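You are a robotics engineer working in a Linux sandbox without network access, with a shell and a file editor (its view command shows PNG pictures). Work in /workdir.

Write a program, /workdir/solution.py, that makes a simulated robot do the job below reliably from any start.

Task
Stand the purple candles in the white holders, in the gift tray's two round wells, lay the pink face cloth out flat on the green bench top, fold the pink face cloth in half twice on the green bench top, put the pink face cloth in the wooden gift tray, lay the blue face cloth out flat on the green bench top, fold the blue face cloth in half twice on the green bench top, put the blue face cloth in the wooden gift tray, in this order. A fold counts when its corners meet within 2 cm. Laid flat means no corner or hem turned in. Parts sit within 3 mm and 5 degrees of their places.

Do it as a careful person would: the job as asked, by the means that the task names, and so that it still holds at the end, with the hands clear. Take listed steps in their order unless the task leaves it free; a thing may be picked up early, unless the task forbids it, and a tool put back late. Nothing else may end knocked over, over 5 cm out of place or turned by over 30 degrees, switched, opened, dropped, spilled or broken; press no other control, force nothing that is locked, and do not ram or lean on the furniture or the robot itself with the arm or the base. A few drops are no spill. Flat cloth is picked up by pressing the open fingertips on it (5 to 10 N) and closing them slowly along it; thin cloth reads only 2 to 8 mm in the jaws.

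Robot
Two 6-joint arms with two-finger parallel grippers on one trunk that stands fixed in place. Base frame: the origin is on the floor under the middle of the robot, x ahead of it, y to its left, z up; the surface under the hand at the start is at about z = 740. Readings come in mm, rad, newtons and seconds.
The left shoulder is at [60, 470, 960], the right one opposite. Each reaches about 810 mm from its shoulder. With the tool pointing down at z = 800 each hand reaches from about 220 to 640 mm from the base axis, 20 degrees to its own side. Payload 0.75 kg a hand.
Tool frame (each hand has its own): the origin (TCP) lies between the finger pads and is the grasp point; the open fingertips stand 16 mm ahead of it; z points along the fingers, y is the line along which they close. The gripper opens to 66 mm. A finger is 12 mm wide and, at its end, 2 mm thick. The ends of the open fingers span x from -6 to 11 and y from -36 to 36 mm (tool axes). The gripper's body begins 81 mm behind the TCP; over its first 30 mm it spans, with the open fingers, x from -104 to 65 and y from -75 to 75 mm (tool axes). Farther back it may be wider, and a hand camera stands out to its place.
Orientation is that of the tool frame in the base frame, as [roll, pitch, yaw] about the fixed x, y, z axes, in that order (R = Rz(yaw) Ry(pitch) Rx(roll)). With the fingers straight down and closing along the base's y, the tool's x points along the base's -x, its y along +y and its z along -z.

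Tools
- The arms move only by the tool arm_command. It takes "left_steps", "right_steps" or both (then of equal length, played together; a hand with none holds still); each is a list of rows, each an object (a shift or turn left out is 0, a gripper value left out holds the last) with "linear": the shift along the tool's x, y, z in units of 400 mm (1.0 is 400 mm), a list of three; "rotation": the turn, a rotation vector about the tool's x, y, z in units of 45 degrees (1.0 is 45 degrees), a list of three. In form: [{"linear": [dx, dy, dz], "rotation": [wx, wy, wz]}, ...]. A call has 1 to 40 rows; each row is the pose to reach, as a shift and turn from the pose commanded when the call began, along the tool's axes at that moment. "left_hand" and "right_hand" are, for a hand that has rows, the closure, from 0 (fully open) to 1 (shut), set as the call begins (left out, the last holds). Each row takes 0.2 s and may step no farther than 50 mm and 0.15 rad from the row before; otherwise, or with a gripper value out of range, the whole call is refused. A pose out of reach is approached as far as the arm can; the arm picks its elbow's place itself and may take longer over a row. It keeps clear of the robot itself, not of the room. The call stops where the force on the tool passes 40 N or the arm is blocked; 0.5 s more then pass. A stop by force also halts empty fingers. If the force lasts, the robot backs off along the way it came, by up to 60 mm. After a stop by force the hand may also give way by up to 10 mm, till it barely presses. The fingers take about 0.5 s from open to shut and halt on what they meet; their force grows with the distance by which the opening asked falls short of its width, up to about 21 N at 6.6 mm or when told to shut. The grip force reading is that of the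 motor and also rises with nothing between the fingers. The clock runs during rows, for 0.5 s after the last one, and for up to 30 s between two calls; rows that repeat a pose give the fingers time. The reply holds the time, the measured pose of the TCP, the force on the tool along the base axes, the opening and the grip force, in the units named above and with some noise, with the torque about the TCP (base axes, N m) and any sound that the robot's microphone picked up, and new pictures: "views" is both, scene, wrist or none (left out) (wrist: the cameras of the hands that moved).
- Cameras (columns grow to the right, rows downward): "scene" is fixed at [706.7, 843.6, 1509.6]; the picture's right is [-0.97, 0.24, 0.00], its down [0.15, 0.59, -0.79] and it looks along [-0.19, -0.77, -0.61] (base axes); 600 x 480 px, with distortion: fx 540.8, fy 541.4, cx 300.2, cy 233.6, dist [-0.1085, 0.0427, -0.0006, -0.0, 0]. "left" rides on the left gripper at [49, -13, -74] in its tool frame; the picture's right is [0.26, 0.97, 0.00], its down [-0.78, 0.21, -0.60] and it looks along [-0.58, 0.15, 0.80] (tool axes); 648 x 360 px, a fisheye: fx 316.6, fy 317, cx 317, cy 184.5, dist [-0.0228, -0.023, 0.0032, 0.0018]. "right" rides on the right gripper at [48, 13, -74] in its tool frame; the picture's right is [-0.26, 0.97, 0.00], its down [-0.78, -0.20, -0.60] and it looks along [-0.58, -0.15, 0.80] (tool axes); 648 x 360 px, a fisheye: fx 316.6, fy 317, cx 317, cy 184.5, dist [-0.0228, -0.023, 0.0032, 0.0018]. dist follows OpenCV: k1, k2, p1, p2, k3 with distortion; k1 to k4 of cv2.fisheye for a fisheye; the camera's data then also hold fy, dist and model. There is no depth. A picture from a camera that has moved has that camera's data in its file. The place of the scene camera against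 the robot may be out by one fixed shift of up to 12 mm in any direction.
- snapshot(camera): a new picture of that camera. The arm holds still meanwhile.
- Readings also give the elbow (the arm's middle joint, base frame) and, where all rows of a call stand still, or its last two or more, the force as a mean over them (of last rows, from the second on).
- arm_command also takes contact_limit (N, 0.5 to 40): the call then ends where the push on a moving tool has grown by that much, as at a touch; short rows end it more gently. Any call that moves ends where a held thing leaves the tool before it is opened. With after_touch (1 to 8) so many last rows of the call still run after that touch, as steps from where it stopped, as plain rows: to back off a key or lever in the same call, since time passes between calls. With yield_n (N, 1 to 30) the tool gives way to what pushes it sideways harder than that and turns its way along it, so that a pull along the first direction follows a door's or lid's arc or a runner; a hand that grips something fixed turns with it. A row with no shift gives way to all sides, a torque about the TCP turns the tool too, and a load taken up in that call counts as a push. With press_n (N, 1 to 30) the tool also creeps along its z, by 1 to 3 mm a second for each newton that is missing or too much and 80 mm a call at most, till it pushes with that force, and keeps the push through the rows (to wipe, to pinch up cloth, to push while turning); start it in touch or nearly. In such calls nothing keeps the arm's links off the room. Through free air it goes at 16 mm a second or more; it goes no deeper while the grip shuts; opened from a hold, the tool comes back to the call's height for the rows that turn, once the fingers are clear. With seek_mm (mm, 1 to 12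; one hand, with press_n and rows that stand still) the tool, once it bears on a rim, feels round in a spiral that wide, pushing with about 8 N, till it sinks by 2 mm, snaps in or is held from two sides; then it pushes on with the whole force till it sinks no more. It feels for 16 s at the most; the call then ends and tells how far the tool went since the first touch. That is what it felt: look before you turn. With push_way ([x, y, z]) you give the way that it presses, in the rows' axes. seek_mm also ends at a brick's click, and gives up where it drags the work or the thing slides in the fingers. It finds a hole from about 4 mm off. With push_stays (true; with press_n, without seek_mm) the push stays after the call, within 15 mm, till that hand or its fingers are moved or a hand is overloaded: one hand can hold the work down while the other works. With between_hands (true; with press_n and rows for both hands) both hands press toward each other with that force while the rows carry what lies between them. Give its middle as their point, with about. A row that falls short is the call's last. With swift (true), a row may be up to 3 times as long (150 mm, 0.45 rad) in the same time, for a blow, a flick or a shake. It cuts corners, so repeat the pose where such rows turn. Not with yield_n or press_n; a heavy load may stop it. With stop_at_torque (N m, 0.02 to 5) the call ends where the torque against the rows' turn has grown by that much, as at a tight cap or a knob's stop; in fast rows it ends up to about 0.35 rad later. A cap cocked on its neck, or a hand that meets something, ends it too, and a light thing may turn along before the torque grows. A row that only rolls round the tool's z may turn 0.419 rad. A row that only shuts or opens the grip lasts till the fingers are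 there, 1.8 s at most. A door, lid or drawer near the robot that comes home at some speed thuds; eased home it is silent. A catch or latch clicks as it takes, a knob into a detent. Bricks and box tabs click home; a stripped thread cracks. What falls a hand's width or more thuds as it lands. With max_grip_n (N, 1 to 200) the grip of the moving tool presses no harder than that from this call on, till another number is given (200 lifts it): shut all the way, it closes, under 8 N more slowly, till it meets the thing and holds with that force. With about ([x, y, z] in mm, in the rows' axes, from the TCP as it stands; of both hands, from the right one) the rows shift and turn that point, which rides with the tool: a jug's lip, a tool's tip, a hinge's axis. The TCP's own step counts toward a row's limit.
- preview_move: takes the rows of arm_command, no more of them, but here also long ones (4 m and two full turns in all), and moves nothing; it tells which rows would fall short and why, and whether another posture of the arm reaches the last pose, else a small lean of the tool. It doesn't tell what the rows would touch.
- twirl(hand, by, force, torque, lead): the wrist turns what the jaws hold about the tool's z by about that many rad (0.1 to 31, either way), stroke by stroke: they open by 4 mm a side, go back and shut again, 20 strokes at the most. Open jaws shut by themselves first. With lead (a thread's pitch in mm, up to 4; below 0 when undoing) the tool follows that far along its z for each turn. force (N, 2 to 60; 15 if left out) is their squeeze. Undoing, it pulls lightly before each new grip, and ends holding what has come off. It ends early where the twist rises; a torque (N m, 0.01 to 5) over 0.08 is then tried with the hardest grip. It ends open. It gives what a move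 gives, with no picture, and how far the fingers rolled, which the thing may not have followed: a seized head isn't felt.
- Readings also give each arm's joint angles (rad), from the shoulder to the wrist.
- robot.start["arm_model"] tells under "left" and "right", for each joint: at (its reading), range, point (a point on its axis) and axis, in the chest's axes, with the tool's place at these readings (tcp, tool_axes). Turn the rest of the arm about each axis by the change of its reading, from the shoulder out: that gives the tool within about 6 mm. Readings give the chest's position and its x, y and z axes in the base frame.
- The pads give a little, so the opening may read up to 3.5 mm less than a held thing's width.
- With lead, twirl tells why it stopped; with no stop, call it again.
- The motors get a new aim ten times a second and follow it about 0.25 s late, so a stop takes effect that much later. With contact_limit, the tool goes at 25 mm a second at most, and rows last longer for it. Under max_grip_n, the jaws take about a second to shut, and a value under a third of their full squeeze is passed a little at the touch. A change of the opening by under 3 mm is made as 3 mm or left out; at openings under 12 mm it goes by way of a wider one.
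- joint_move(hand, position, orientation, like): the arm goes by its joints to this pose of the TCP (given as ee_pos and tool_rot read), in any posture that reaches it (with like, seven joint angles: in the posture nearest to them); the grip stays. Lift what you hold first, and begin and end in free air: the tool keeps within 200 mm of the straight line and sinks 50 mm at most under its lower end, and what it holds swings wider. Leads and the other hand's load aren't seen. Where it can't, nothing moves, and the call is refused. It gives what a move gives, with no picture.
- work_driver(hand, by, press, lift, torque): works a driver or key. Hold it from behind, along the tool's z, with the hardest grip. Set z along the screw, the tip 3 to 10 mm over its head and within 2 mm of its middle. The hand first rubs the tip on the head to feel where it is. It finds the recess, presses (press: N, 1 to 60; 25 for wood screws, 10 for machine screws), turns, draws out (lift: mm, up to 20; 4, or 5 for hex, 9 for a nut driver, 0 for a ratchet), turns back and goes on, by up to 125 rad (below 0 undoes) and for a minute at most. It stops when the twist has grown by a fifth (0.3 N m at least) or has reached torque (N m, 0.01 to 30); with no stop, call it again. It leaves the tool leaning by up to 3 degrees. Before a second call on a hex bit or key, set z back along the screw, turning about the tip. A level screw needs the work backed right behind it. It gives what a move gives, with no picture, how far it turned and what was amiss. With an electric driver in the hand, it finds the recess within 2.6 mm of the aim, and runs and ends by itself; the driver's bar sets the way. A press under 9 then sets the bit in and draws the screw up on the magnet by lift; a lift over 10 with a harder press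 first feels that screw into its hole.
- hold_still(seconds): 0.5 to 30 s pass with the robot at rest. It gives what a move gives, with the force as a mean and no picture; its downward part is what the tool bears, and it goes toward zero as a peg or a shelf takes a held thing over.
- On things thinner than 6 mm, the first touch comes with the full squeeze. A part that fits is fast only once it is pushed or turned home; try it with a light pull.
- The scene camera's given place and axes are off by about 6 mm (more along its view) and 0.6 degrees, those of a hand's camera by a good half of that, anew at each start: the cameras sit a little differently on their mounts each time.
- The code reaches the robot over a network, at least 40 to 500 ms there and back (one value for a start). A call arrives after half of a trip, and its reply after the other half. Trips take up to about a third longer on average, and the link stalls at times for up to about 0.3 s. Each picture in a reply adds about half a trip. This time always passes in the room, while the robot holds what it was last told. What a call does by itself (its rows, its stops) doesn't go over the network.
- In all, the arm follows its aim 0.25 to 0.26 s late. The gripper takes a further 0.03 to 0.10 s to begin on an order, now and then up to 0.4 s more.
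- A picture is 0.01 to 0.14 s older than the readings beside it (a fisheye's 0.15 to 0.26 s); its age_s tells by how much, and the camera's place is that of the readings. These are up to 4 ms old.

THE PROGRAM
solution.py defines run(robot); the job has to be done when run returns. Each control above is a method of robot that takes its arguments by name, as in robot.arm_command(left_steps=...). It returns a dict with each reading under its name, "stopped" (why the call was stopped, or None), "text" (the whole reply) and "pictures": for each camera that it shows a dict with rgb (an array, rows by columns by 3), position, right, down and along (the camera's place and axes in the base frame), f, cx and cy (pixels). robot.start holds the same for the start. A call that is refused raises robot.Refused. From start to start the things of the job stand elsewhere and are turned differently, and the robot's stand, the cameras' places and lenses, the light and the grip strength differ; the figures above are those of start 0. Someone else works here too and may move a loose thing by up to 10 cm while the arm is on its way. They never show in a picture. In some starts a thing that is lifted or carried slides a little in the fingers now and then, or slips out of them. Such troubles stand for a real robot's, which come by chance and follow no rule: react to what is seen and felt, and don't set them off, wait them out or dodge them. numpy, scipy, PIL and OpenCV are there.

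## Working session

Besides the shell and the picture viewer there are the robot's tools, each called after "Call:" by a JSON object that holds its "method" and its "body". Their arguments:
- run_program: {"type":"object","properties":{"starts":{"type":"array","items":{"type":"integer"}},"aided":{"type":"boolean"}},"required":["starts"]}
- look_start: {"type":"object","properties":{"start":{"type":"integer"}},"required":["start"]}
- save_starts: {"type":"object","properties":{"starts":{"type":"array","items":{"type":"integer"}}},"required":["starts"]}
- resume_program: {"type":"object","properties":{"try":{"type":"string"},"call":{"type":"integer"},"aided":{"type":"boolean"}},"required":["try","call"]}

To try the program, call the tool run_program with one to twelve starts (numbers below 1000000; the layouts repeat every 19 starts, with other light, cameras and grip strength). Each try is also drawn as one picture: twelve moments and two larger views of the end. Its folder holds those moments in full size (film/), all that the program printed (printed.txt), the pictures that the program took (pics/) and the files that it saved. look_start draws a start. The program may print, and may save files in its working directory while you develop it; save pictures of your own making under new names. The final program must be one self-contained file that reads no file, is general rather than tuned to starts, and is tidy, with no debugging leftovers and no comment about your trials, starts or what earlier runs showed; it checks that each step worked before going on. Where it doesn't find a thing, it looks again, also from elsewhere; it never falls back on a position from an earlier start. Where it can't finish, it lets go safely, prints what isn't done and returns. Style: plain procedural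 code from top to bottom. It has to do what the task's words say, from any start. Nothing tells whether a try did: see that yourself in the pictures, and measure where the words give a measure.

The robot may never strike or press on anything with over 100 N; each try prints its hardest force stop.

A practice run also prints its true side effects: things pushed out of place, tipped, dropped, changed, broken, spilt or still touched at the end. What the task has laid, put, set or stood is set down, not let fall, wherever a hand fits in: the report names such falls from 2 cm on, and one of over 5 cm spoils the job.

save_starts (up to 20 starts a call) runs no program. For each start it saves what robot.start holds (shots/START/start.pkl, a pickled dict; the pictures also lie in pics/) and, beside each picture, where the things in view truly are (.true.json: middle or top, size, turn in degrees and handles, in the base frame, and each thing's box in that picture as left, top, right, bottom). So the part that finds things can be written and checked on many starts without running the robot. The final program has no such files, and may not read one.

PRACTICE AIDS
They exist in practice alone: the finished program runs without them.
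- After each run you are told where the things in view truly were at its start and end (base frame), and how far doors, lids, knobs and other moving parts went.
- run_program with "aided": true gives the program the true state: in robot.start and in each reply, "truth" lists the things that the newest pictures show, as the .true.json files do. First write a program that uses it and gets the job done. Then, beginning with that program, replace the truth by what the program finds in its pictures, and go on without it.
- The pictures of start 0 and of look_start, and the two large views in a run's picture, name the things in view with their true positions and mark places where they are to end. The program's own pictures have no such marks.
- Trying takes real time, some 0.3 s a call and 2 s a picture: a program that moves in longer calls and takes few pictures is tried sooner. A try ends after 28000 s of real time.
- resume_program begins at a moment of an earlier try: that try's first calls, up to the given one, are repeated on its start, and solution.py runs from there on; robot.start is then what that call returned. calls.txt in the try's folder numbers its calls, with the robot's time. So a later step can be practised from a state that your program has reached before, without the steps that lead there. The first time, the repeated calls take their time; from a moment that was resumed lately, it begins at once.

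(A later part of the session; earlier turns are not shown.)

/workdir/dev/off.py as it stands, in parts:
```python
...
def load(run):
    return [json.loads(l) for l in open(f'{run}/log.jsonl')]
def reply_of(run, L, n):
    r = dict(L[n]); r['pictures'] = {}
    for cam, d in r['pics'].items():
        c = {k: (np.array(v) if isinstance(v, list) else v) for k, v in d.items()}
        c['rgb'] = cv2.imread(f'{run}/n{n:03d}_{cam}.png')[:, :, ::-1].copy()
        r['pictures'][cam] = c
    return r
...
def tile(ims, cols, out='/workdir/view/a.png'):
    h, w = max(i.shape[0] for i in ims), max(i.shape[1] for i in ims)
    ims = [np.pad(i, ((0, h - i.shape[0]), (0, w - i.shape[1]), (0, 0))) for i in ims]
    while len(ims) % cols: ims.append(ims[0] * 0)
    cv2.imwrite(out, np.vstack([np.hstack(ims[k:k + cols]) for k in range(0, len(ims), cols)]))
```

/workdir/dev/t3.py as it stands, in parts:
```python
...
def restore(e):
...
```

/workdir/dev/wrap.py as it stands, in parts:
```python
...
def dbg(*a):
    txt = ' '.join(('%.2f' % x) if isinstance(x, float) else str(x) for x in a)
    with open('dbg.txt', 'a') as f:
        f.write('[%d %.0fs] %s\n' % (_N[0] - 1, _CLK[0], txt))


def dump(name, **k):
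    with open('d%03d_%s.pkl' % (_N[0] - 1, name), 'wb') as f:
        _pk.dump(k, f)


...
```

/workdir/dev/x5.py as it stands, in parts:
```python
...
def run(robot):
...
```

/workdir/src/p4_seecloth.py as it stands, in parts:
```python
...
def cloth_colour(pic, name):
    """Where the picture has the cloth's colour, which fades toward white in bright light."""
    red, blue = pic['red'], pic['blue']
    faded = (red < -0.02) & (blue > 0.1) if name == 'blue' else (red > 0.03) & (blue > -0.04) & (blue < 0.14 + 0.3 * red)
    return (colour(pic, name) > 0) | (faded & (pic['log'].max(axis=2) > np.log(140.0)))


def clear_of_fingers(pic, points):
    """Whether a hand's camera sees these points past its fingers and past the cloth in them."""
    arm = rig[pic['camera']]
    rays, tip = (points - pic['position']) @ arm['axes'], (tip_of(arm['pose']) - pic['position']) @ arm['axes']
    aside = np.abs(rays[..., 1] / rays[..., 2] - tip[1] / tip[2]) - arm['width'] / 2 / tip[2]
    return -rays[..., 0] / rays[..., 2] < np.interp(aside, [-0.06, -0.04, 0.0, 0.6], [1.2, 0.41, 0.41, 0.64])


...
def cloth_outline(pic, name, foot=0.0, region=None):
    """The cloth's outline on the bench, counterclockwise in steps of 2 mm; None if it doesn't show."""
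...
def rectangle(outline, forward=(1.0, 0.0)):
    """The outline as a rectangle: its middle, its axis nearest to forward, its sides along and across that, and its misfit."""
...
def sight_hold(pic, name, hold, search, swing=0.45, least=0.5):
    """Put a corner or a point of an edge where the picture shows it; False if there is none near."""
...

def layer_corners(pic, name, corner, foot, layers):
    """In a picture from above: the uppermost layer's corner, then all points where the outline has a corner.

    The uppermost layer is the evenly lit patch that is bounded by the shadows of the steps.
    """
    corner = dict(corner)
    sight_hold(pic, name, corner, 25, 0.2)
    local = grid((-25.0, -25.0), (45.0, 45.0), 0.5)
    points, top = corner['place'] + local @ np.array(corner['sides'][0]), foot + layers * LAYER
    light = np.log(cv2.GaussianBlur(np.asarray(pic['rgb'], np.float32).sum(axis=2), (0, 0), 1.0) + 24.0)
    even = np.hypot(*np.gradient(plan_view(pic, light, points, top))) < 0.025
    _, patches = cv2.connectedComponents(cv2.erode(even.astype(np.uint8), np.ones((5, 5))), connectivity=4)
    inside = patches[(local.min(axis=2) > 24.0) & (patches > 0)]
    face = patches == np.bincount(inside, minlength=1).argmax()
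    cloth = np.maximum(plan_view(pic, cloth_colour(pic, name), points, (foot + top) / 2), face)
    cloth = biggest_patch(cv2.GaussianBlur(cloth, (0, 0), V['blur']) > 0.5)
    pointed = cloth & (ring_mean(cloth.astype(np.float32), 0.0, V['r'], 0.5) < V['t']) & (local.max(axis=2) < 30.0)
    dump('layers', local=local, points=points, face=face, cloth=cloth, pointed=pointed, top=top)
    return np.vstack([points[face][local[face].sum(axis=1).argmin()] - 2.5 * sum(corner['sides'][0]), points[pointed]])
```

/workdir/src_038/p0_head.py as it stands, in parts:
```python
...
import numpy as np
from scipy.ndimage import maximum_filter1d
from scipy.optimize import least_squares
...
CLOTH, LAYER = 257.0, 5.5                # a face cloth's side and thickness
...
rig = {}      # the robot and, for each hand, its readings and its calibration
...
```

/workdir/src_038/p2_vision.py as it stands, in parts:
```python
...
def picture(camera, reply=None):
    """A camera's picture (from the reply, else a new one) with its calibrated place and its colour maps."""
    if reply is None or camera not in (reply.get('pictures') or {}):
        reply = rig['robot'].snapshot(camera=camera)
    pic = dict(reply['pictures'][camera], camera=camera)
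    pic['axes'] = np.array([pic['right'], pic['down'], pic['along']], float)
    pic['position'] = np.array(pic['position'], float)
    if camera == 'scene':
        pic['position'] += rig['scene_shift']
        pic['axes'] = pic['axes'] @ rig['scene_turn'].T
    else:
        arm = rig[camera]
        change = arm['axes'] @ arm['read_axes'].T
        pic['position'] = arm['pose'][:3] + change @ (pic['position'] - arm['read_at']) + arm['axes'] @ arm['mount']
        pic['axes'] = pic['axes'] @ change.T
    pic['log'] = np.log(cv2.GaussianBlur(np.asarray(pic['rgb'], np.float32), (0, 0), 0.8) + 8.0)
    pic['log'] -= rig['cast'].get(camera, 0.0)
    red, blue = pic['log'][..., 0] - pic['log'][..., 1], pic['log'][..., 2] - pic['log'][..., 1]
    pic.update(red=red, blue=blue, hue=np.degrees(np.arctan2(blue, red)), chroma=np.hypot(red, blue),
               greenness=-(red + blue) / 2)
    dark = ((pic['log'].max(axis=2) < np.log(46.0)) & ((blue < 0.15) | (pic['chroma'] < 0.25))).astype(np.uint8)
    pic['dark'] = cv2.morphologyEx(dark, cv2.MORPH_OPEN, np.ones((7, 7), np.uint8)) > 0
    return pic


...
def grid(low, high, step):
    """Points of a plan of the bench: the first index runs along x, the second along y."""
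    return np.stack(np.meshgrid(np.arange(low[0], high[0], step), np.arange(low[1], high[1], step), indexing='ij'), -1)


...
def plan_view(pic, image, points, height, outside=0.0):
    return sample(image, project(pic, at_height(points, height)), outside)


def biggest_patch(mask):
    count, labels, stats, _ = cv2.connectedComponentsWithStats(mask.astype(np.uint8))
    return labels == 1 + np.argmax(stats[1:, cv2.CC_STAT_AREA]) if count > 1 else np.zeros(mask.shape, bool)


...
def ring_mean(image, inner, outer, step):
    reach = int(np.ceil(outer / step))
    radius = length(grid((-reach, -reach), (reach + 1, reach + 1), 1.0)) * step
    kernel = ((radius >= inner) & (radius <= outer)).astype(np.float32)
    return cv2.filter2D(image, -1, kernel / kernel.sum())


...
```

```bash
cd /workdir && cat dev/x5.py dev/wrap.py dev/t73.py dev/mock.py
```

```text
V = dict(slack=0.0, grip=200.0)
RNG = [None]
SCOOPS = {'D': [(-9.0, 49.0, 24.0), (12.0, 28.0, 23.0), (25.0, 15.0, 16.0)],
          'K': [(-8.0, 60.0, 23.0), (17.0, 35.0, 21.0), (30.0, 22.0, 13.0, 6.0), (41.0, 11.0, 6.6, 10.0)],
          'E': [(-8.0, 60.0, 23.0), (14.0, 38.0, 23.0), (32.0, 20.0, 19.0)]}


def pick_variants():
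    r = RNG[0]
    V.update(s3=str(r.choice(list('DKE'))), up=0.65, down=0.9, rel=float(r.choice([0.6, 0.42])), grip3=float(r.choice([200.0, 9.0])))


def check_views(name, shape, folds, hand='right'):
    f, l = shape['axes']; corner = corner_of(shape, -1, -1, 20.0)
    def view(nadir, yaw, height):
        d = heading(yaw); e = turned(d, np.pi / 2)
        return reaching(hand, at_height(corner['place'] + np.array(nadir) @ shape['axes'] + 45.0 * d - 13.0 * e, height), yaw)
    yaw = bearing(f)
    reply = go(hand, raised(hand, 110.0), view((-45.0, -20.0), yaw + 0.6, 110.0), grip=OPEN, rest=2, views='wrist'); tell(name, 'checka')
    sight_hold(picture(hand, reply), name, corner, 25, 0.2)
    go(hand, view((-30.0, -40.0), yaw + 0.6, 85.0), speed=100.0, rest=2, views='wrist'); tell(name, 'checkb')
    dbg('corner', corner['place'], yaw)
    if folds == 3:
        go(hand, view((-5.0, 135.0), yaw + 0.3, 95.0), speed=150.0, rest=2, views='wrist'); tell(name, 'checks')
        go(hand, raised(hand, 110.0))


def pack_cloth(name, until):
    for _ in range(4):
        try:
            return pack_cloth_(name, until)
        except Exception:
            dbg('EXC', _tb.format_exc())


def pack_cloth_(name, until):
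    folds, doubts, stale, widest, rooms = 0, [], 0, 0.0, 0
    while _CLK[0] < UNTIL + 60:
        doubts += free_hands()
        pic = picture('scene', park(views='scene'))
        c = tell(name, 'folds %d' % folds)
        if name == 'pink' and folds == 0 and rooms < 3 and make_room('blue', pic):
            rooms += 1
            continue
        outline = cloth_outline(pic, name)
        if outline is None:
            continue
        if np.all(np.abs(to_tray(at_height(outline.mean(axis=0), 0.0))[:2]) < TRAY_HALF):
            shape = rectangle(cloth_outline(pic, name, 18.0, world['tray'][:2] + np.array([[-220.0, -130.0], [220.0, 130.0]])), heading(world['tray'][2]))
            dbg('in tray', shape['sides'], 'misfit %.0f' % shape['misfit'], to_tray(at_height(shape['middle'], 0.0))[:2] - [SPOTS[name], 0.0])
            if folds == 3:
                check_views(name, shape, 3)
                if _CLK[0] > until - 130:
                    return
            doubts, folds = take_out(shape), 0
            continue
        shape = rectangle(outline)
        dbg('SHAPE', folds, shape['sides'], 'misfit %.0f area %.2f' % (shape['misfit'], area(outline) / CLOTH ** 2), shape['middle'], folds < 3 and has_shape(shape, folds))
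        if folds == 3 or (folds == 2 and length(c[:, None, :2] - c[:, :2]).max() > 35.0) or (folds < 2 and not has_shape(shape, folds)):
            folds = 0
        if folds == 2:
            find_tray(pic)
            check_views(name, shape, 2)
            pick_variants(); dbg('SCOOPV', V)
            folds += put_in_tray(name, shape)
        elif folds == 1:
            folds += fold_again(name, shape)
        elif has_shape(shape, 0) and shape['axes'][0, 0] > 0.96 and pinch_poses(far_corners(shape)):
            V['slack'] = float(RNG[0].choice([15.0, 25.0])); dbg('VARIANTS', V)
            folds += fold_once(name, shape)
            stale, widest, doubts = 0, 0.0, []
        else:
            stale = 0 if area(outline) > 1.03 * widest else stale + 1
            widest = max(widest, area(outline))
            if spread_out(name, outline, stale < 2, doubts) == 1:
                stale, widest = 0, 0.0


UNTIL = 1200.0


def run(robot):
    set_up(robot)
    RNG[0] = np.random.default_rng(int(abs(rig['left']['read_at'][0] * 1000 + rig['right']['read_at'][1] * 77)))
    survey()
    stand_candles()
    dbg('CANDLES DONE')
    try:
        for name, until in (('pink', 700.0), ('blue', UNTIL)):
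            pack_cloth(name, until)
            dbg('PACKED', name)
    except GiveUp as problem:
        dbg('GAVE UP', problem)
    free_hands()
    park()


# ======== development only ========
import json as _json, time as _time, traceback as _tb, pickle as _pk
_N = [0]; _T0 = [0]; TRUTH = {}; _CLK = [0]
np.set_printoptions(precision=1, suppress=True, linewidth=200)


def dbg(*a):
    txt = ' '.join(('%.2f' % x) if isinstance(x, float) else str(x) for x in a)
    with open('dbg.txt', 'a') as f:
        f.write('[%d %.0fs] %s\n' % (_N[0] - 1, _CLK[0], txt))


def dump(name, **k):
    with open('d%03d_%s.pkl' % (_N[0] - 1, name), 'wb') as f:
        _pk.dump(k, f)


def _plain(v):
    if isinstance(v, dict): return {k: _plain(x) for k, x in v.items() if k not in ('robot', 'model_')}
    if isinstance(v, (list, tuple)): return [_plain(x) for x in v]
    return v.tolist() if hasattr(v, 'tolist') else v


def _log(name, kw, r):
    e = {k: v for k, v in r.items() if k not in ('pictures', 'text', 'arm_model')}
    e['call'] = name; e['real'] = _time.time() - _T0[0]
    e['kw'] = {k: (len(v) if k.endswith('steps') else v) for k, v in kw.items()}
    e['last'] = {k: v[-1] for k, v in kw.items() if k.endswith('steps')}
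    e['pics'] = {c: {k: v for k, v in p.items() if k != 'rgb'} for c, p in (r.get('pictures') or {}).items()}
    if e['pics']:
        e['rig'] = rig; e['world'] = {k: v for k, v in world.items() if k != 'heaps'}
    for c, p in (r.get('pictures') or {}).items():
        cv2.imwrite('n%03d_%s.png' % (_N[0], c), np.ascontiguousarray(p['rgb'][:, :, ::-1]))
    for t in r.get('truth') or []:
        if 'cloth' in t['name']: TRUTH[t['name'].split()[0]] = t
    with open('log.jsonl', 'a') as f:
        f.write(_json.dumps(_plain(e)) + '\n')
    _N[0] += 1; _CLK[0] = r.get('clock', _CLK[0])
    if r.get('stopped'): dbg('STOPPED', r['stopped'][:110])
    for k in r:
        if 'out of reach' in k: dbg('SHORT', k[:6], r[k])
    if 'sound' in r.get('text', ''): dbg('SOUND', [l for l in r['text'].split('\n') if 'sound' in l])


class _Proxy:
    def __init__(self, robot):
        self._r = robot; self.start = robot.start; self.Refused = robot.Refused
        _T0[0] = _time.time(); _log('start', {}, robot.start)

    def __getattr__(self, name):
        def call(**kw):
            r = getattr(self._r, name)(**kw)
            _log(name, kw, r)
            return r
        return call


def _arr(v):
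    if isinstance(v, dict): return {k: (x if k == 'model' else _arr(x)) for k, x in v.items()}
    if isinstance(v, list):
        try: return np.array(v, float) if v and v[0] is not None and not isinstance(v[0], str) else v
        except Exception: return v
    return v


def resume(robot):
    rig.clear(); world.clear()
    rig.update(_arr(STATE['rig'])); world.update(_arr(STATE['world'])); rig['robot'] = robot
    for h in HANDS:
        rig[h]['model'] = STATE['model'][h]; rig[h]['lead'] = np.zeros(7)
    take_readings(robot.hold_still(seconds=0.5))
    for h in HANDS: rig[h]['sent_axes'] = rig[h]['read_axes']


def tell(name='pink', tag=''):
    if name not in TRUTH: return
    t = TRUTH[name]; c = np.array(t['own_corners'])
    dbg('TRUTH', tag, name, ' '.join('%d,%d,%d' % (p[0], p[1], p[2] - 740) for p in c), 'sides', length((c - np.roll(c, -1, 0))[:, :2]).round().astype(int).tolist(),
        'spread %d' % length(c[:, None, :2] - c[:, :2]).max(), 'open', t.get('lies_open'), 'top %d' % (t.get('top_z', 740) - 740))
    return c


_run = run


def run(robot):
    try:
        _run(_Proxy(robot))
    except Exception:
        dbg(_tb.format_exc()); print(_tb.format_exc()[-700:])
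    print('real %.0f s' % (_time.time() - _T0[0]))
from t3 import *
import pickle, vs2, re
D_={}; NS['V'].update(blur=float(os.environ.get('B',1.5)),r=float(os.environ.get('R',5)),t=float(os.environ.get('T',0.42)))
NS['dump']=lambda n,**k: D_.update(k)
def overlay(pic,C,text):
    im=plan_view(pic,pic['rgb'],D_['points'],D_['top'])[:,:,::-1]; im=np.clip(255*(im/255.)**0.7,0,255).astype(np.uint8).copy()
    cv2.drawContours(im,cv2.findContours(D_['face'].astype(np.uint8),cv2.RETR_LIST,cv2.CHAIN_APPROX_NONE)[0],-1,(0,255,255),1)
    cv2.drawContours(im,cv2.findContours(D_['cloth'].astype(np.uint8),cv2.RETR_LIST,cv2.CHAIN_APPROX_NONE)[0],-1,(0,160,0),1)
    im[D_['pointed']]=255
    i,j=np.unravel_index(length(D_['points']-C[0]).argmin(),D_['face'].shape); cv2.circle(im,(int(j),int(i)),2,(0,0,255),1)
    cv2.putText(im,text,(3,12),0,0.4,(255,255,255),1); return im
sp=lambda p:length(p[:,None]-p).max()
def nums(s): return np.array([float(v) for v in re.findall(r'-?\d+\.?\d*',s)])
if __name__=='__main__' and sys.argv[1]=='stack':
    E=pickle.load(open('/tmp/checks038.pkl','rb')); ims=[]; X=[]
    for k,e in enumerate(E):
        if e['view']==0: continue
        restore(e['e']); pic=picture('right',reply_of(e['run'],{e['n']:e['e']},e['n']))
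        f,l=heading(e['yaw']),heading(e['yaw']+np.pi/2)
        C=layer_corners(pic,e['name'],{'place':e['place'],'sides':[(l,f),(f,l)],'inset':20.0},5.0*e['tray'],4)
        c=e['c'][np.argsort(e['c'][:,2])]; t=c[:,:2]@np.array([f,l]).T
        vis=[j for j in range(4) if not any((t[i]<t[j]+1.5).all() and (i>j or (t[i]<t[j]-1.5).any()) and j<3 for i in range(4) if i!=j)]
        X.append(np.r_[e['tray'],sp(C),sp(t[vis]),sp(t)])
        if abs(sp(C)-sp(t[vis])-2)>3: ims.append(cv2.resize(overlay(pic,C,'%d %d/%d/%d'%(k,*X[-1][1:])),None,fx=2,fy=2)); print(k,(t-t[3]).round().tolist(),(c[:,2]-740).tolist())
    X=np.array(X); X=X[X[:,3]<35]
    for t in (0,1):
        Y=X[X[:,0]==t]; d=Y[:,1]-Y[:,2]; d2=Y[:,1]-Y[:,3]
        print(t,len(Y),'vs visible %.1f %.1f'%(np.median(d),1.48*np.median(np.abs(d-np.median(d)))),np.sort(d.round()).astype(int).tolist())
    tile(ims,5)
if __name__=='__main__' and sys.argv[1]=='f1':
    F,S=vs2.load('038'); ims=[]
    for e in F:
        if 'sc' not in e['N']: continue
        run='../runs/'+e['run']; L=load(run); D=open(run+'/dbg.txt').read().split('\n'); ns=e['N']['sc']
        sig=[x for x in D if 'quiet sight left' in x and ns-8<int(x[1:].split()[0])<ns]; n=int(sig[0][1:].split()[0]); v=nums(sig[0].split('left')[1])
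        restore(L[n]); pic=picture('left',reply_of(run,L,n)); a=e['folds1'][:,:2]; al=unit(a[0]-a[3]); f=turned(al,np.pi/2)
        C=layer_corners(pic,e['name'],{'place':v[:2]+v[2:4],'sides':[(al,f),(f,al)],'inset':20.0},0.0,2)
        g=C[0]-C[length(C-C[0]).argmax()]; ims.append(overlay(pic,C,'%d,%d / %d,%d'%(*g,*(a[2]-a[3]))))
    tile(ims,11)
"""dry run of cloth moves on an ideal robot without vision"""
import sys, json, numpy as np
NS={}; src=open('/workdir/solution.py').read().split('# ======== development only')[0]; exec(compile(src,'sol','exec'),NS)
from scipy.spatial.transform import Rotation
from off import start_of, load
import traceback as _tb
NS.update(dbg=lambda *a:print('    ',a[-1]) if a[0]=='scooped' else None,tell=lambda *a:None,_CLK=[0],_tb=_tb)
class Bot:
    def __init__(s,start): s.start=start; s.r={k:v for k,v in start.items() if k!='pictures'}; s.t=0; s.Refused=Exception
    def hold_still(s,seconds): return s.r
    def arm_command(s,**k):
        s.r=dict(s.r,stopped=None)
        for h in ('left','right'):
            if h+'_steps' in k:
                rows=k[h+'_steps']; assert 1<=len(rows)<=40
                a=np.array([[0]*6]+[r['linear']+r['rotation'] for r in rows]); d=np.diff(a,axis=0)
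                assert np.linalg.norm(d[:,:3],axis=1).max()*400<50,'step'; 
                q=Rotation.from_rotvec(a[:,3:]*np.pi/4); assert (q[:-1].inv()*q[1:]).magnitude().max()<0.15,'turn'
                R=NS['rig'][h]['sent_axes']; s.r[h+'_ee_pos']=np.array(s.r[h+'_ee_pos'])+R@a[-1,:3]*400
                s.r[h+'_tool_rot']=(Rotation.from_matrix(R)*q[-1]*Rotation.from_matrix(R).inv()*Rotation.from_euler('xyz',s.r[h+'_tool_rot'])).as_euler('xyz')
                if h+'_hand' in k: s.r[h+'_width']=max(3.0,66*(1-k[h+'_hand']))
                n=len(rows)
        s.t+=0.2*n+0.8
        return s.r
def setup(run='029_start1',n=111):
    e=load('/workdir/runs/'+run)[n]; bot=Bot(start_of(int(run.split('start')[1]))); NS['set_up'](bot)
    NS['world'].update(tray=np.array(e['world']['tray']),bench=np.array(e['world']['bench']),filled=['candle']*2,eye=np.array([700,800,1500.]))
    NS['picture']=lambda *a:{}; NS['sight_hold']=lambda *a,**k:True; NS['PLAY']=NS['PLAY']*0
    old=NS['move']
    def move(paths,*a,**k):
        for h,ps in paths.items():
            for p in ps:
                w=NS['wrist_offset'](h,p)
                if np.linalg.norm(w)>600: print('   far',h,p.round(2),np.linalg.norm(w).round(),_tb.extract_stack()[-3].name,_tb.extract_stack()[-4].name)
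        return old(paths,*a,**k)
    NS['move']=move
    return bot
sh=lambda m,s:{'middle':np.array(m,float),'axes':np.eye(2),'sides':np.array(s,float),'misfit':5}
if __name__=='__main__':
    for run,n in (('029_start1',111),('029_start8',156)):
        bot=setup(run,n); g=NS; g['RNG'][0]=np.random.default_rng(0); y=g['work_line']()
        for k in range(5):
            g['pick_variants'](); g['V']['slack']=25.0; t=bot.t; g['park']()
            r=[g['fold_once']('pink',sh([411,y],[257,257]))]; g['park'](); pass
            r+=[g['fold_again']('pink',sh([385,y],[129,265]))]; p=g['rig']['left']['pose'].round(); g['park'](); g['check_views']('pink',sh([385,p[1]+70],[132,132]),2,'right')
            r+=[g['put_in_tray']('pink',sh([385,p[1]+70],[132,132]))]; g['park'](); m=g['from_tray']([106,0,0])[:2]; g['check_views']('pink',sh(m,[132,132]),3,'right'); g['take_out'](sh(m,[132,132]))
            print(g['V'],r,p[:2],round(bot.t-t))
```

```bash
cd /workdir && grep -c EXC runs/03[4-8]_start*/dbg.txt | grep -v ':0'; grep -h "Refused" runs/0[23]*_start*/dbg.txt | sort | uniq -c | head; cat dev/vs2.py; cat dev/off.py; cat dev/t3.py | head -40
```

```text
"""vs2.py RUN: folds and tray scoops"""
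import sys, glob, re, ast, numpy as np
from vs import rd, spread
def load(prefix):
    F=[]; S=[]
    for run in sorted(glob.glob(f'/workdir/runs/{prefix}*'),key=lambda r:(r.split('/')[-1][:3],int(r.split('start')[1].split('_')[0]))):
        e=None; s=None; c0=None; last2=None
        for l in open(run+'/dbg.txt'):
            m=re.match(r'\[(\d+) (\d+)s\] (.*)',l)
            if not m: continue
            n,t,x=m.groups(); n=int(n)
            if x.startswith('TRUTH folds 0'):
                c0=rd(x); e=None; s=None; nm=x.split()[3]
            elif x.startswith('VARIANTS'):
                c=c0; o=np.argsort(c[:,0]); near,far=o[:2],o[2:]
                nr,nl=near[np.argsort(c[near,1])]; fr,fl=far[np.argsort(c[far,1])]
                e=dict(run=run.split('/')[-1],n=n,pw=[],sw=[],N={},V=ast.literal_eval(x[9:]),name=nm); F.append(e); idx=[nr,fr,fl,nl]; e['flat']=c[idx]; s=None
            elif e is None: continue
            elif x.startswith('SCOOPV'):
                s=dict(run=e['run'],n=n,V=ast.literal_eval(x[7:]),before=last2,N={},stop=0); S.append(s)
            elif x.startswith('TRUTH'):
                tag=x.split()[1]+(x.split()[2] if x.split()[1]=='folds' else '')
                c=rd(x)[idx]
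                if tag=='folds2': last2=c
                if s is not None:
                    if tag not in s: s[tag]=c; s['N'][tag]=n
                elif tag not in e: e[tag]=c; e['N'][tag]=n
            elif x.startswith('pinched'): e['pw'].append(float(x.split()[-1]))
            elif x.startswith('scooped'):
                d=s if s is not None else e
                d['w']=float(x.split(' W ')[1].split()[0]); d['depth']=float(x.split('depth ')[1].split()[0]); d['z']=float(x.split(' z ')[1].split()[0]); d['lean']=float(x.split()[-1]); d['N']['sc']=n
            elif x.startswith('goals'): e['g']=ast.literal_eval(x.split('gathered')[1].strip())
            elif x.startswith('lifted W'): s['lw']=float(x.split()[-1])
            elif x.startswith('STOPPED') and 'force' in x and 'as much' not in x: (s if s is not None else e)['stop']=n
            elif 'CARRY FAILED' in x: (s if s is not None else e)['slip']=n
    return F,S
if __name__=='__main__':
    f=lambda v:'%3d,%3d'%(v[0],v[1])
    F,S=load(sys.argv[1])
    for e in sorted(F,key=lambda e:e['V'].get('slack',0)):
        s='%s %3d %s sl%2d '%(e['run'][9:].rjust(3),e['n'],e['name'][0],e['V'].get('slack',0))+' '.join('%.1f'%w for w in e['pw'])
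        if 'folds1' in e:
            c=e['folds1']; s+=' g%-8s F1 L %s R %s'%(str(e.get('g')).replace(' ',''),f(c[2]-c[3]),f(c[1]-c[0]))
        if 'w' in e: s+=' | w%.1f'%e['w']
        if 'folds2' in e:
            c=e['folds2']; s+=' '+' '.join(f(c[k]-c[0]) for k in (1,2,3))+' (%d)'%spread(c)
        if 'slip' in e: s+=' SLIP'
        if 'stop' in e: s+=' STOP%d'%e['stop']
        print(s)
    print()
    for e in sorted(S,key=lambda e:(e['V']['s3'],e['V']['grip3'],e['V']['down'],e['V']['up'])):
        V=e['V']; s='%s %3d %s g%3d d%.2f u%.2f (%2d)'%(e['run'][9:].rjust(3),e['n'],V['s3'],V['grip3'],V['down'],V['up'],spread(e['before']))
        if 'w' in e: s+=' z%4.1f d%4.1f l%.2f w%4.1f'%(e['z'],e['depth'],e['lean'],e['w'])
        if 'lifted' in e: s+=' lw%4.1f z %s (%d)'%(e['lw'],e['lifted'][:,2].astype(int).tolist(),spread(e['lifted']))
        for k in ('folds2','folds3'):
            if k in e: s+=' %s(%d)'%(k,spread(e[k])); break
        if 'slip' in e: s+=' SLIP'
        if e['stop']: s+=' STOP%d'%e['stop']
        print(s)
"""offline helpers: load the program's parts with a fake robot"""
import os, sys, json, pickle, glob, numpy as np, cv2
np.set_printoptions(precision=2, suppress=True, linewidth=160)
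NS = {}
VERBOSE = [False]
def dbg(*a, **k):
    if VERBOSE[0]: print(*a)
NS['V']={'pinch':'B'}; NS['dbg'] = dbg; NS['dump'] = lambda *a, **k: None
for f in sorted(glob.glob('/workdir/' + os.environ.get('SRC', 'src') + '/p*.py')):
    exec(compile(open(f).read(), f, 'exec'), NS)
globals().update({k: v for k, v in NS.items() if not k.startswith('__')})
class Fake:
    def __init__(s, start): s.start = start
    def hold_still(s, seconds): return s.start
def start_of(s):
    return pickle.load(open(f'/workdir/shots/{s if os.path.exists(f"/workdir/shots/{s}") else s % 19}/start.pkl', 'rb'))
def truth_of(s):
    T = {}
    for c in ('scene', 'left', 'right'):
        for t in json.load(open(f'/workdir/shots/{s if os.path.exists(f"/workdir/shots/{s}") else s % 19}/pics/000_{c}.true.json'))['things']:
            t.pop('box', None)
            if t not in T.setdefault(t['name'], []): T[t['name']].append(t)
    return T
def load(run):
    return [json.loads(l) for l in open(f'{run}/log.jsonl')]
def reply_of(run, L, n):
    r = dict(L[n]); r['pictures'] = {}
    for cam, d in r['pics'].items():
        c = {k: (np.array(v) if isinstance(v, list) else v) for k, v in d.items()}
        c['rgb'] = cv2.imread(f'{run}/n{n:03d}_{cam}.png')[:, :, ::-1].copy()
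        r['pictures'][cam] = c
    return r
def draw(pic, pts, col=(0, 0, 255), im=None, k=1):
    im = cv2.resize(pic['rgb'][:, :, ::-1].copy(), None, fx=k, fy=k, interpolation=cv2.INTER_CUBIC) if im is None else im
    for p in project(pic, np.asarray(pts).reshape(-1, 3)):
        cv2.circle(im, (int(round((p[0] + .5) * k - .5)), int(round((p[1] + .5) * k - .5))), 1, col, -1)
    return im
def tile(ims, cols, out='/workdir/view/a.png'):
    h, w = max(i.shape[0] for i in ims), max(i.shape[1] for i in ims)
    ims = [np.pad(i, ((0, h - i.shape[0]), (0, w - i.shape[1]), (0, 0))) for i in ims]
    while len(ims) % cols: ims.append(ims[0] * 0)
    cv2.imwrite(out, np.vstack([np.hstack(ims[k:k + cols]) for k in range(0, len(ims), cols)]))
from off import *
def restore(e):
    rig.clear(); world.clear()
    def arr(v):
        if isinstance(v, dict): return {k: arr(x) for k, x in v.items()}
        if isinstance(v, list):
            try: return np.array(v, float) if v and v[0] is not None and not isinstance(v[0], str) else v
            except Exception: return v
        return v
    rig.update(arr(e['rig'])); world.update(arr(e['world']))
    world['filled'] = e['world'].get('filled')
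    for h in HANDS:
        a = rig[h]
        if 'tilt' in a and 'misreading' in NS:
            R = Rotation.from_euler('xyz', e.get(h + '_tool_rot', [0, 0, 0])).as_matrix(); at = np.array(e.get(h + '_ee_pos', [0, 0, 0]))
            a['offsets'] = np.zeros(10); a['nudge'] = np.r_[a['shift'], turn(UP * bearing(at - 200 * R[:, 2] - a['shoulder'])) @ a['tilt']]
    take_readings(e)
if __name__ == '__main__':
    run = sys.argv[1]; L = load(run); ims = []
    for n in map(int, sys.argv[3:]):
        e = L[n]; restore(e); cam = [c for c in e['pics'] if c != 'scene'][0]
        pic = picture(cam, reply_of(run, L, n))
        im = cv2.resize(pic['rgb'][:, :, ::-1].copy(), None, fx=2, fy=2, interpolation=cv2.INTER_CUBIC)
        im = np.clip(255*(im/255.)**0.7,0,255).astype(np.uint8)
        ims.append(im[60:660, 300:1000])
    tile(ims, int(sys.argv[2]))
```

```bash
cd /workdir && grep -h "scooped left" runs/038_start*/dbg.txt | awk '{for(i=1;i<=NF;i++) if($i=="W") printf "%s ", $(i+1)}' | tr ' ' '\n' | sort -n | tr '\n' ' '; echo; grep -h "scooped right" runs/038_start*/dbg.txt | awk '{for(i=1;i<=NF;i++) if($i=="W") printf "%s ", $(i+1)}' | tr ' ' '\n' | sort -n | tr '\n' ' '; echo; sed -n 1,400p runs/038_start30/dbg.txt 2>/dev/null | grep -v quiet | tail -60; ls runs | grep 038
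```

```text
4.50 4.60 4.80 5.50 5.60 5.60 5.60 5.60 5.70 5.70 5.80 5.90 5.90 6.00 6.10 6.20 6.20 6.20 6.30 6.50 6.60 6.60 6.60 6.60 6.70 6.70 6.80 7.00 7.10 7.40 7.40 7.60 7.60 7.70 8.00 8.00 8.50 8.80 9.00 9.10 9.80 
2.30 7.70 8.40 8.40 8.60 8.80 9.00 9.20 9.40 9.70 10.00 10.20 10.50 10.70 11.00 11.00 11.20 11.30 11.50 11.60 11.70 11.90 12.00 12.00 12.50 13.50 13.70 14.00 14.00 14.40 14.50 14.60 14.70 14.80 14.90 15.10 15.20 15.20 16.50 
[308 721s] SHORT left h row 31 (row 31: joint 2 at its end (1 is at the shoulder); short by 6.0 mm and 0.0 rad)
[310 729s] pinched left [646.  195.8 753.9   2.    0.2  -0.3] z 6.8 [3.7 1.7 8.7] B W 6.60
[315 744s] TRUTH folds 0 blue 410,135,3 382,79,31 388,309,3 479,191,7 sides [63, 230, 149, 89] spread 230 open 0.33 top 44
[315 744s] SHAPE 0 [106.5 237.7] misfit 42 area 0.31 [407.7 205.3] False
[315 744s] PLAN 1.00 {'left': (array([475.6, 202.8]), 17.0)}
[320 760s] pinched left [462.6 212.5 755.9   2.   -0.1  -0. ] z 3.2 [-0.8 -4.4  4.4] B W 4.60
[325 776s] TRUTH folds 0 blue 279,97,6 395,76,4 348,97,18 372,324,17 sides [118, 51, 228, 245] spread 249 open 0.47 top 40
[325 776s] SHAPE 0 [168.  227.9] misfit 69 area 0.44 [380.7 201.5] False
[325 776s] PLAN 0.52 {'left': (array([371.3, 340.7]), 17.0), 'right': (array([279.7, 102.7]), 17.0)}
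[330 788s] pinched left [375.2 304.3 756.2  -1.9   0.   -0.3] z 3.5 [ 4.2 -3.2  6.5] B W 3.00
[330 788s] pinched right [288.  115.7 756.2   1.3   0.1   0.2] z 0.5 [ 6.3 -1.7  2.5] B W 3.60
[336 803s] TRUTH folds 0 blue 286,-157,10 539,-144,4 531,112,8 275,95,5 sides [253, 256, 257, 252] spread 363 open 1.00 top 10
[336 803s] SHAPE 0 [259.7 257.6] misfit 7 area 1.00 [408.8 -16.8] True
[336 803s] VARIANTS {'slack': 25.0, 'grip': 200.0, 'force': 6.0, 's3': 'E', 'up': 0.65, 'down': 0.9, 'rel': 0.6, 'grip3': 200.0}
[341 815s] pinched left [528.6  92.5 756.2  -1.5  -0.1  -0.2] z 4.1 [ 0.2 -2.6  6.7] B W 3.60
[341 815s] pinched right [ 529.1 -127.7  756.2    1.6   -0.1    0.2] z -1.6 [0.8 3.  0.1] B W 4.30
[341 815s] TRUTH pinched blue 304,-159,9 533,-140,7 525,106,22 292,99,5 sides [230, 246, 233, 258] spread 345 open 0.95 top 22
[342 816s] TRUTH taut blue 322,-158,9 551,-142,10 543,110,22 311,100,5 sides [230, 252, 232, 258] spread 347 open 0.95 top 22
[342 816s] taut tips [array([545.8,  92.2, 747.8]), array([ 547.4, -125.5,  742.9])] insets [17, 17]
[343 820s] TRUTH arc blue 318,-157,9 372,-149,67 378,100,73 311,99,5 sides [55, 249, 67, 256] spread 263 open 0.52 top 77
[343 820s] goals [array([309. ,  99.6]), array([ 315. , -154.8])] gathered [21, 24]
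[344 822s] TRUTH down blue 317,-157,7 334,-138,17 336,68,31 311,98,5 sides [25, 206, 39, 255] spread 255 open 0.50 top 31
[347 828s] TRUTH folds 1 blue 317,-157,7 312,-147,21 310,79,10 311,99,5 sides [11, 226, 20, 256] spread 256 open 0.51 top 24
[347 828s] SHAPE 1 [131.7 259.1] misfit 14 area 0.50 [373.5 -22. ] True
[353 842s] scooped left z 3.4 depth 15.3 W 5.60 lean 0.15
[354 844s] TRUTH dragged blue 288,27,7 285,35,21 311,257,22 326,274,9 sides [9, 224, 23, 250] spread 249 open 0.49 top 31
[354 844s] tail [285.   32.9] True W 4.60 tip [350.5 255.7 755. ]
[355 848s] TRUTH arc2 blue 289,27,7 285,35,21 276,104,69 294,118,74 sides [9, 70, 23, 91] spread 91 open 0.30 top 81
[356 851s] fold 2 at [332.6  58.  776.6] W 4.30 edge [285.   32.9] False
[359 858s] TRUTH folds 2 blue 289,27,5 283,35,15 295,31,17 298,44,27 sides [10, 13, 13, 19] spread 19 open 0.27 top 40
[359 858s] SHAPE 2 [135.6 139.6] misfit 11 area 0.28 [351.   97.1] True
[359 858s] tray [108, 75] [ 493.9 -287.3    0. ]
[360 862s] TRUTH checka blue 289,27,5 283,35,15 295,31,17 298,44,27 sides [10, 13, 13, 19] spread 19 open 0.27 top 40
[361 864s] TRUTH checkb blue 289,27,5 283,35,15 295,31,17 298,44,27 sides [10, 13, 13, 19] spread 19 open 0.27 top 40
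[361 864s] corner [288.5  29.6] -0.10
[361 864s] SCOOPV {'slack': 25.0, 'grip': 200.0, 'force': 5.5, 's3': 'K', 'up': 0.65, 'down': 0.9, 'rel': 0.6, 'grip3': 9.0}
[370 882s] scooped right z 0.5 depth 47.7 W 11.60 lean -0.20
[370 882s] TRUTH scooped blue 311,45,3 287,48,33 299,49,37 305,65,42 sides [24, 12, 17, 21] spread 24 open 0.24 top 42
[371 884s] lifted W 11.60
[371 884s] TRUTH lifted blue 303,78,40 279,81,78 292,79,83 298,93,89 sides [24, 13, 15, 16] spread 24 open 0.22 top 89
[373 894s] TRUTH laid blue 400,-332,13 376,-330,50 389,-330,56 394,-315,60 sides [24, 13, 16, 18] spread 24 open 0.25 top 60
[376 901s] TRUTH folds 3 blue 384,-346,9 377,-347,19 389,-346,22 388,-333,27 sides [7, 12, 13, 14] spread 17 open 0.28 top 40
[376 901s] in tray [128.4 135.2] misfit 6 [-12.7  10.1]
[377 904s] TRUTH checka blue 384,-346,9 377,-347,19 389,-346,22 388,-333,27 sides [7, 12, 13, 14] spread 17 open 0.28 top 40
[378 906s] TRUTH checkb blue 384,-346,9 377,-347,19 389,-346,22 388,-333,27 sides [7, 12, 13, 14] spread 17 open 0.28 top 40
[378 906s] corner [ 380.7 -344. ] 0.07
[379 908s] TRUTH checks blue 384,-346,9 377,-347,19 389,-346,22 388,-333,27 sides [7, 12, 13, 14] spread 17 open 0.28 top 40
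[384 921s] take out W 16.50
[389 935s] TRUTH folds 0 blue 360,78,18 354,68,20 364,65,23 356,84,46 sides [12, 10, 21, 7] spread 20 open 0.19 top 57
[389 935s] SHAPE 0 [134.7 107.3] misfit 33 area 0.18 [406.2 108.4] False
[389 935s] PLAN 0.89 {'left': (array([457.1,  42.1]), 17.0)}
[394 947s] pinched left [455.9  44.9 756.1  -0.5   0.1   0. ] z 4.7 [4.9 3.6 7.8] B W 5.30
[399 960s] TRUTH folds 0 blue 262,287,9 251,303,3 310,91,3 354,84,3 sides [19, 220, 45, 223] spread 242 open 0.51 top 31
[399 960s] SHAPE 0 [130.4 246.2] misfit 19 area 0.48 [341.5 207. ] False
[399 960s] PLAN 0.68 {'left': (array([248.4, 309.1]), 17.0), 'right': (array([304.9, 106. ]), 0.0)}
[404 972s] pinched left [260.8 290.  756.2  -1.9  -0.   -0.2] z 3.5 [ 5.6 -3.9  6.5] B W 5.00
[404 972s] pinched right [311.6 108.1 756.2   1.9   0.    0.3] z 3.0 [6.4 0.8 6.3] B W 4.60
[410 991s] TRUTH folds 0 blue 303,98,13 301,109,9 276,-143,3 298,-158,3 sides [11, 253, 27, 256] spread 267 open 0.53 top 22
[410 991s] SHAPE 0 [129.9 263.5] misfit 10 area 0.51 [349.4 -19.4] False
[410 991s] PLAN 0.84 {'left': (array([416.3, 115.2]), 17.0), 'right': (array([ 407.5, -147. ]), 17.0)}
038_start25
038_start30
038_start32
038_start34
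038_start35
038_start36
038_start37
038_start38
038_start39
038_start40
038_start42
038_start50
```

```bash
cd /workdir && python3 - <<'EOF'
import re
p='src/p4_seecloth.py'; s=open(p).read()
i=s.index('def layer_corners')
s=s[:i]+'''def layer_corners(pic, name, corner, layers, foot):
    """In a picture from above: the uppermost layer's corner, then all points where the outline has a corner.

    The uppermost layer is the evenly lit patch that is bounded by the shadows of the steps.
    """
    corner = dict(corner)
    sight_hold(pic, name, corner, 25, 0.2)
    local = grid((-25.0, -25.0), (45.0, 45.0), 0.5)
    points, top = corner['place'] + local @ np.array(corner['sides'][0]), foot + layers * LAYER
    light = np.log(cv2.GaussianBlur(np.asarray(pic['rgb'], np.float32).sum(axis=2), (0, 0), 1.0) + 24.0)
    even = np.hypot(*np.gradient(plan_view(pic, light, points, top))) < 0.025
    _, patches = cv2.connectedComponents(cv2.erode(even.astype(np.uint8), np.ones((5, 5))), connectivity=4)
    inside = patches[(local.min(axis=2) > 24.0) & (patches > 0)]
    face = patches == np.bincount(inside, minlength=1).argmax()
    coloured = cloth_colour(pic, name) | ((pic['blue'] > 0.2) & (name == 'blue'))
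    cloth = np.maximum(plan_view(pic, coloured, points, (foot + top) / 2), face)
    cloth = binary_fill_holes(biggest_patch(cv2.GaussianBlur(cloth, (0, 0), 1.5) > 0.5))
    pointed = cloth & (ring_mean(cloth.astype(np.float32), 0.0, 5.0, 0.5) < 0.42) & (local.max(axis=2) < 30.0)
    dump('layers', local=local, points=points, face=face, cloth=cloth, pointed=pointed, top=top)
    return np.vstack([points[face][local[face].sum(axis=1).argmin()] - 2.5 * sum(corner['sides'][0]), points[pointed]])
'''
s=s.replace('''    arm = rig[pic['camera']]
    rays''','''    arm = pic['arm']
    rays''')
open(p,'w').write(s)
p='src/p2_vision.py'; s=open(p).read()
s=s.replace('''        arm = rig[camera]
        change''','''        arm = pic['arm'] = dict(rig[camera])
        change''')
open(p,'w').write(s)
p='src/p0_head.py'; s=open(p).read()
s=s.replace('from scipy.ndimage import maximum_filter1d','from scipy.ndimage import binary_fill_holes, maximum_filter1d')
open(p,'w').write(s)
p='dev/t73.py'; s=open(p).read()
s=s.replace("5.0*e['tray'],4)","4,5.0*e['tray'])").replace("0.0,2)\n","2,0.0)\n")
open(p,'w').write(s)
EOF
cd dev && python3 t73.py stack
```

```text
2 [[6.0, -7.0], [9.0, -16.0], [-0.0, -4.0], [0.0, 0.0]] [8.0, 14.0, 23.0, 29.0]
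10 [[-5.0, -3.0], [12.0, -8.0], [7.0, -9.0], [0.0, 0.0]] [8.0, 14.0, 20.0, 26.0]
58 [[3.0, 11.0], [14.0, 3.0], [8.0, -2.0], [0.0, 0.0]] [11.0, 13.0, 19.0, 23.0]
60 [[0.0, 0.0], [-1.0, 5.0], [5.0, 2.0], [0.0, 0.0]] [3.0, 13.0, 17.0, 29.0]
62 [[9.0, 2.0], [5.0, 0.0], [6.0, 1.0], [0.0, 0.0]] [8.0, 14.0, 20.0, 31.0]
64 [[11.0, -14.0], [14.0, -16.0], [4.0, -15.0], [0.0, 0.0]] [3.0, 9.0, 10.0, 24.0]
66 [[17.0, -15.0], [5.0, -13.0], [20.0, -17.0], [0.0, 0.0]] [8.0, 11.0, 13.0, 28.0]
72 [[8.0, -3.0], [2.0, 1.0], [1.0, -16.0], [0.0, 0.0]] [5.0, 9.0, 13.0, 21.0]
80 [[7.0, 1.0], [8.0, -14.0], [0.0, 6.0], [0.0, 0.0]] [3.0, 11.0, 11.0, 24.0]
84 [[1.0, -12.0], [-11.0, -7.0], [-1.0, -15.0], [0.0, 0.0]] [3.0, 10.0, 20.0, 22.0]
110 [[11.0, -17.0], [7.0, -14.0], [1.0, -15.0], [0.0, 0.0]] [3.0, 9.0, 14.0, 26.0]
114 [[8.0, -12.0], [3.0, -10.0], [-6.0, -6.0], [0.0, 0.0]] [3.0, 10.0, 15.0, 21.0]
116 [[14.0, -6.0], [11.0, -13.0], [-0.0, -11.0], [0.0, 0.0]] [8.0, 12.0, 18.0, 25.0]
152 [[-15.0, 15.0], [-1.0, -5.0], [5.0, -16.0], [0.0, 0.0]] [8.0, 10.0, 12.0, 24.0]
0 39 vs visible 2.9 1.9 [-11, -5, -4, -4, 0, 1, 1, 1, 2, 2, 2, 2, 2, 2, 2, 2, 3, 3, 3, 3, 3, 3, 3, 3, 3, 3, 3, 4, 4, 4, 4, 4, 4, 5, 5, 5, 6, 8, 21]
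1 37 vs visible 1.4 1.4 [-11, -6, -5, -4, 0, 0, 0, 0, 1, 1, 1, 1, 1, 1, 1, 1, 1, 1, 1, 2, 2, 2, 2, 2, 2, 2, 2, 3, 3, 3, 3, 4, 4, 4, 5, 5, 34]
```

View /workdir/view/a.png

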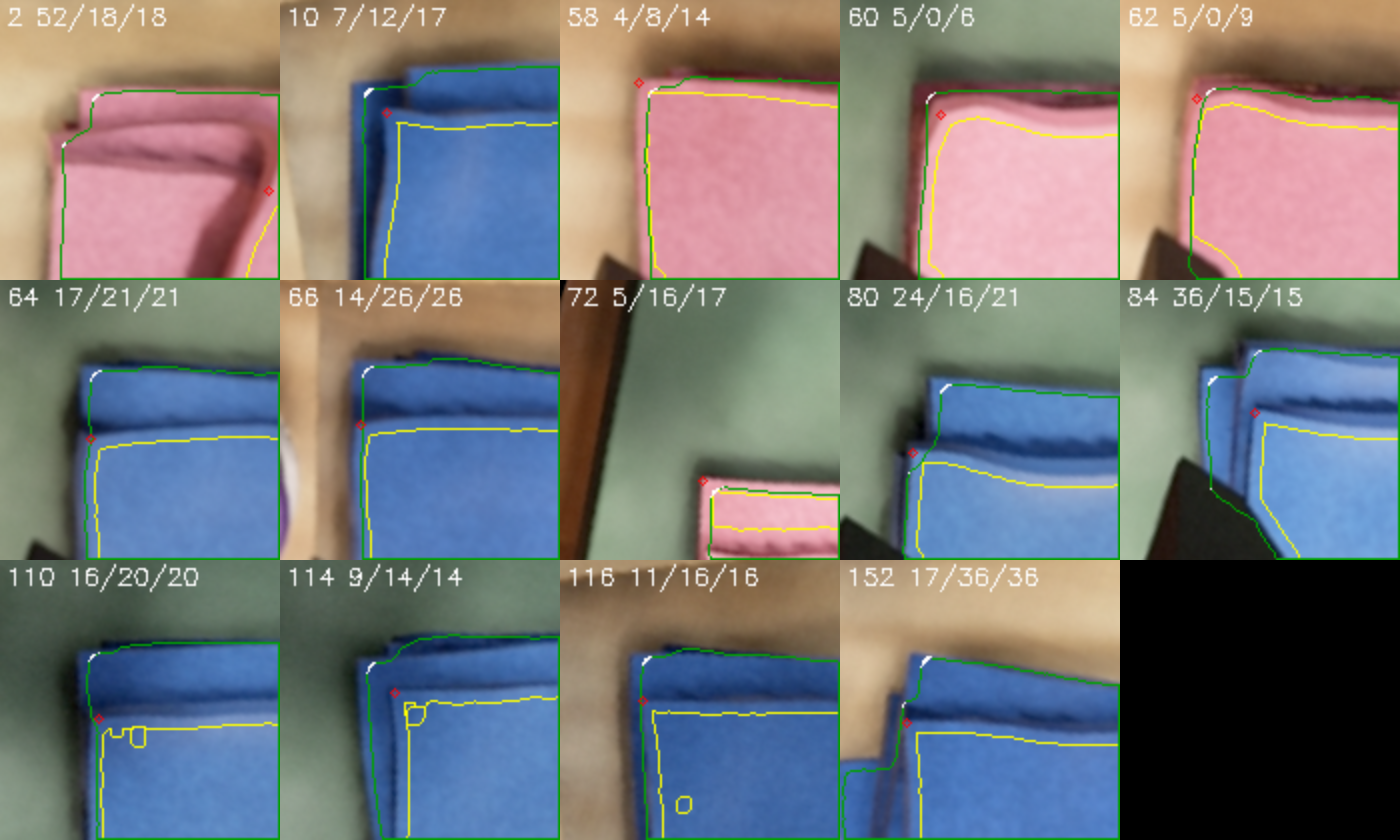

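```bash
cd /workdir && python3 - <<'EOF'
import glob,re
rows=[]
for f in sorted(glob.glob('runs/03[3-8]_start*/dbg.txt')):
    L=open(f).read().split('\n')
    for i,l in enumerate(L):
        m=re.search(r'SHAPE 0 \[\s*([\d.]+)\s+([\d.]+)\s*\] misfit (\d+) area ([\d.]+).*(True|False)',l)
        if m:
            t=[x for x in L[max(0,i-3):i] if 'TRUTH folds 0' in x]
            if not t: continue
            o=float(t[-1].split('open ')[1].split()[0]); top=int(t[-1].split('top ')[1]); sides=eval(t[-1].split('sides ')[1].split(' spread')[0])
            if m.group(5)=='True' or o>0.93: rows.append((m.group(5),int(m.group(3)),float(m.group(4)),o,top,min(sides),m.group(1),m.group(2),f.split('/')[1],l.split()[0]))
rows.sort(key=lambda r:(r[0],r[1]))
import collections
print(collections.Counter((r[0],r[1]) for r in rows if r[0]=='True'))
for r in rows:
    if r[0]=='False' or r[3]<0.985 or r[4]>16 or r[5]<246 or r[1]>12: print(*r)
EOF
```

```text
Counter({('True', 8): 7, ('True', 9): 7, ('True', 6): 6, ('True', 7): 6, ('True', 5): 5, ('True', 10): 5, ('True', 11): 2, ('True', 12): 2, ('True', 13): 2, ('True', 17): 1})
False 17 0.95 0.95 23 230 248.6 264.7 038_start42 [453
False 18 1.01 1.0 11 253 260.7 261.2 038_start38 [385
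False 21 0.97 0.98 18 224 255.8 256.3 038_start32 [176
False 21 0.99 1.0 10 246 259. 258.3 038_start38 [277
False 21 0.98 1.0 10 251 259.8 255.5 038_start38 [374
False 22 0.99 1.0 11 249 258.4 259.5 038_start38 [130
False 24 0.93 0.95 28 222 255. 254.4 038_start39 [123
False 25 1.01 1.0 9 250 262.1 262.2 038_start38 [396
False 26 0.98 1.0 12 249 261.3 254.1 038_start32 [263
False 26 0.93 0.94 28 234 249.1 260.2 038_start39 [484
False 27 0.96 0.95 20 224 252.6 259.3 038_start35 [352
False 28 1.0 1.0 12 250 261.7 260.3 038_start38 [407
False 28 0.99 1.0 12 246 260. 259.3 038_start38 [439
False 28 0.98 0.99 14 238 258.5 260.4 038_start38 [450
False 60 0.96 0.94 24 165 255.9 264.8 038_start38 [428
True 9 0.97 0.99 16 243 253.5 256.9 038_start32 [187
True 9 1.02 0.98 15 250 261. 260.6 038_start37 [488
True 9 0.99 1.0 13 244 256.5 259.2 038_start42 [200
True 10 1.02 1.0 14 245 260.7 261.4 038_start32 [274
True 10 0.98 0.97 16 248 252.3 260.6 038_start35 [436
True 11 0.97 0.98 14 243 257. 254.5 038_start32 [378
True 12 0.97 0.95 22 224 261. 252.4 038_start50 [415
True 13 1.01 0.99 17 242 260.7 261.8 038_start34 [460
True 13 1.01 1.0 10 254 259.4 260.4 038_start38 [141
True 17 0.99 1.0 12 251 261.3 257.5 038_start37 [411
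```

```bash
cd /workdir/dev && cat > t74.py <<'EOF'
from t3 import *
def plan(run,n,name,low=None):
    L=load(run); restore(L[n]); pic=picture('scene',reply_of(run,L,n)); o=cloth_outline(pic,name); sh=rectangle(o)
    pts=grid(sh['middle']-170,sh['middle']+170,1.0); im=plan_view(pic,pic['rgb'],pts,3.0)[:,:,::-1]; im=np.clip(255*(im/255.)**0.7,0,255).astype(np.uint8).copy()
    for p in o[::2]-pts[0,0]: cv2.circle(im,(int(p[1]),int(p[0])),0,(0,255,255),-1)
    cv2.putText(im,'%s %d m%.0f'%(run[-7:],n,sh['misfit']),(3,12),0,0.45,(255,255,255),1); return im
if __name__=='__main__':
    ims=[]
    for a in sys.argv[1:]:
        r,n=a.split(':'); run='../runs/'+r; n=int(n)
        name=[l.split()[5] for l in open(run+'/dbg.txt') if l.startswith('[%d '%n) and 'TRUTH folds' in l][0]
        ims.append(plan(run,n,name))
    tile(ims,4)
EOF
python3 t74.py 038_start38:385 038_start38:277 038_start38:374 038_start38:130 038_start38:407 038_start38:141 038_start32:263 038_start50:415 038_start37:411 038_start34:460 038_start35:436 038_start32:176
```

```text
(no output)
```

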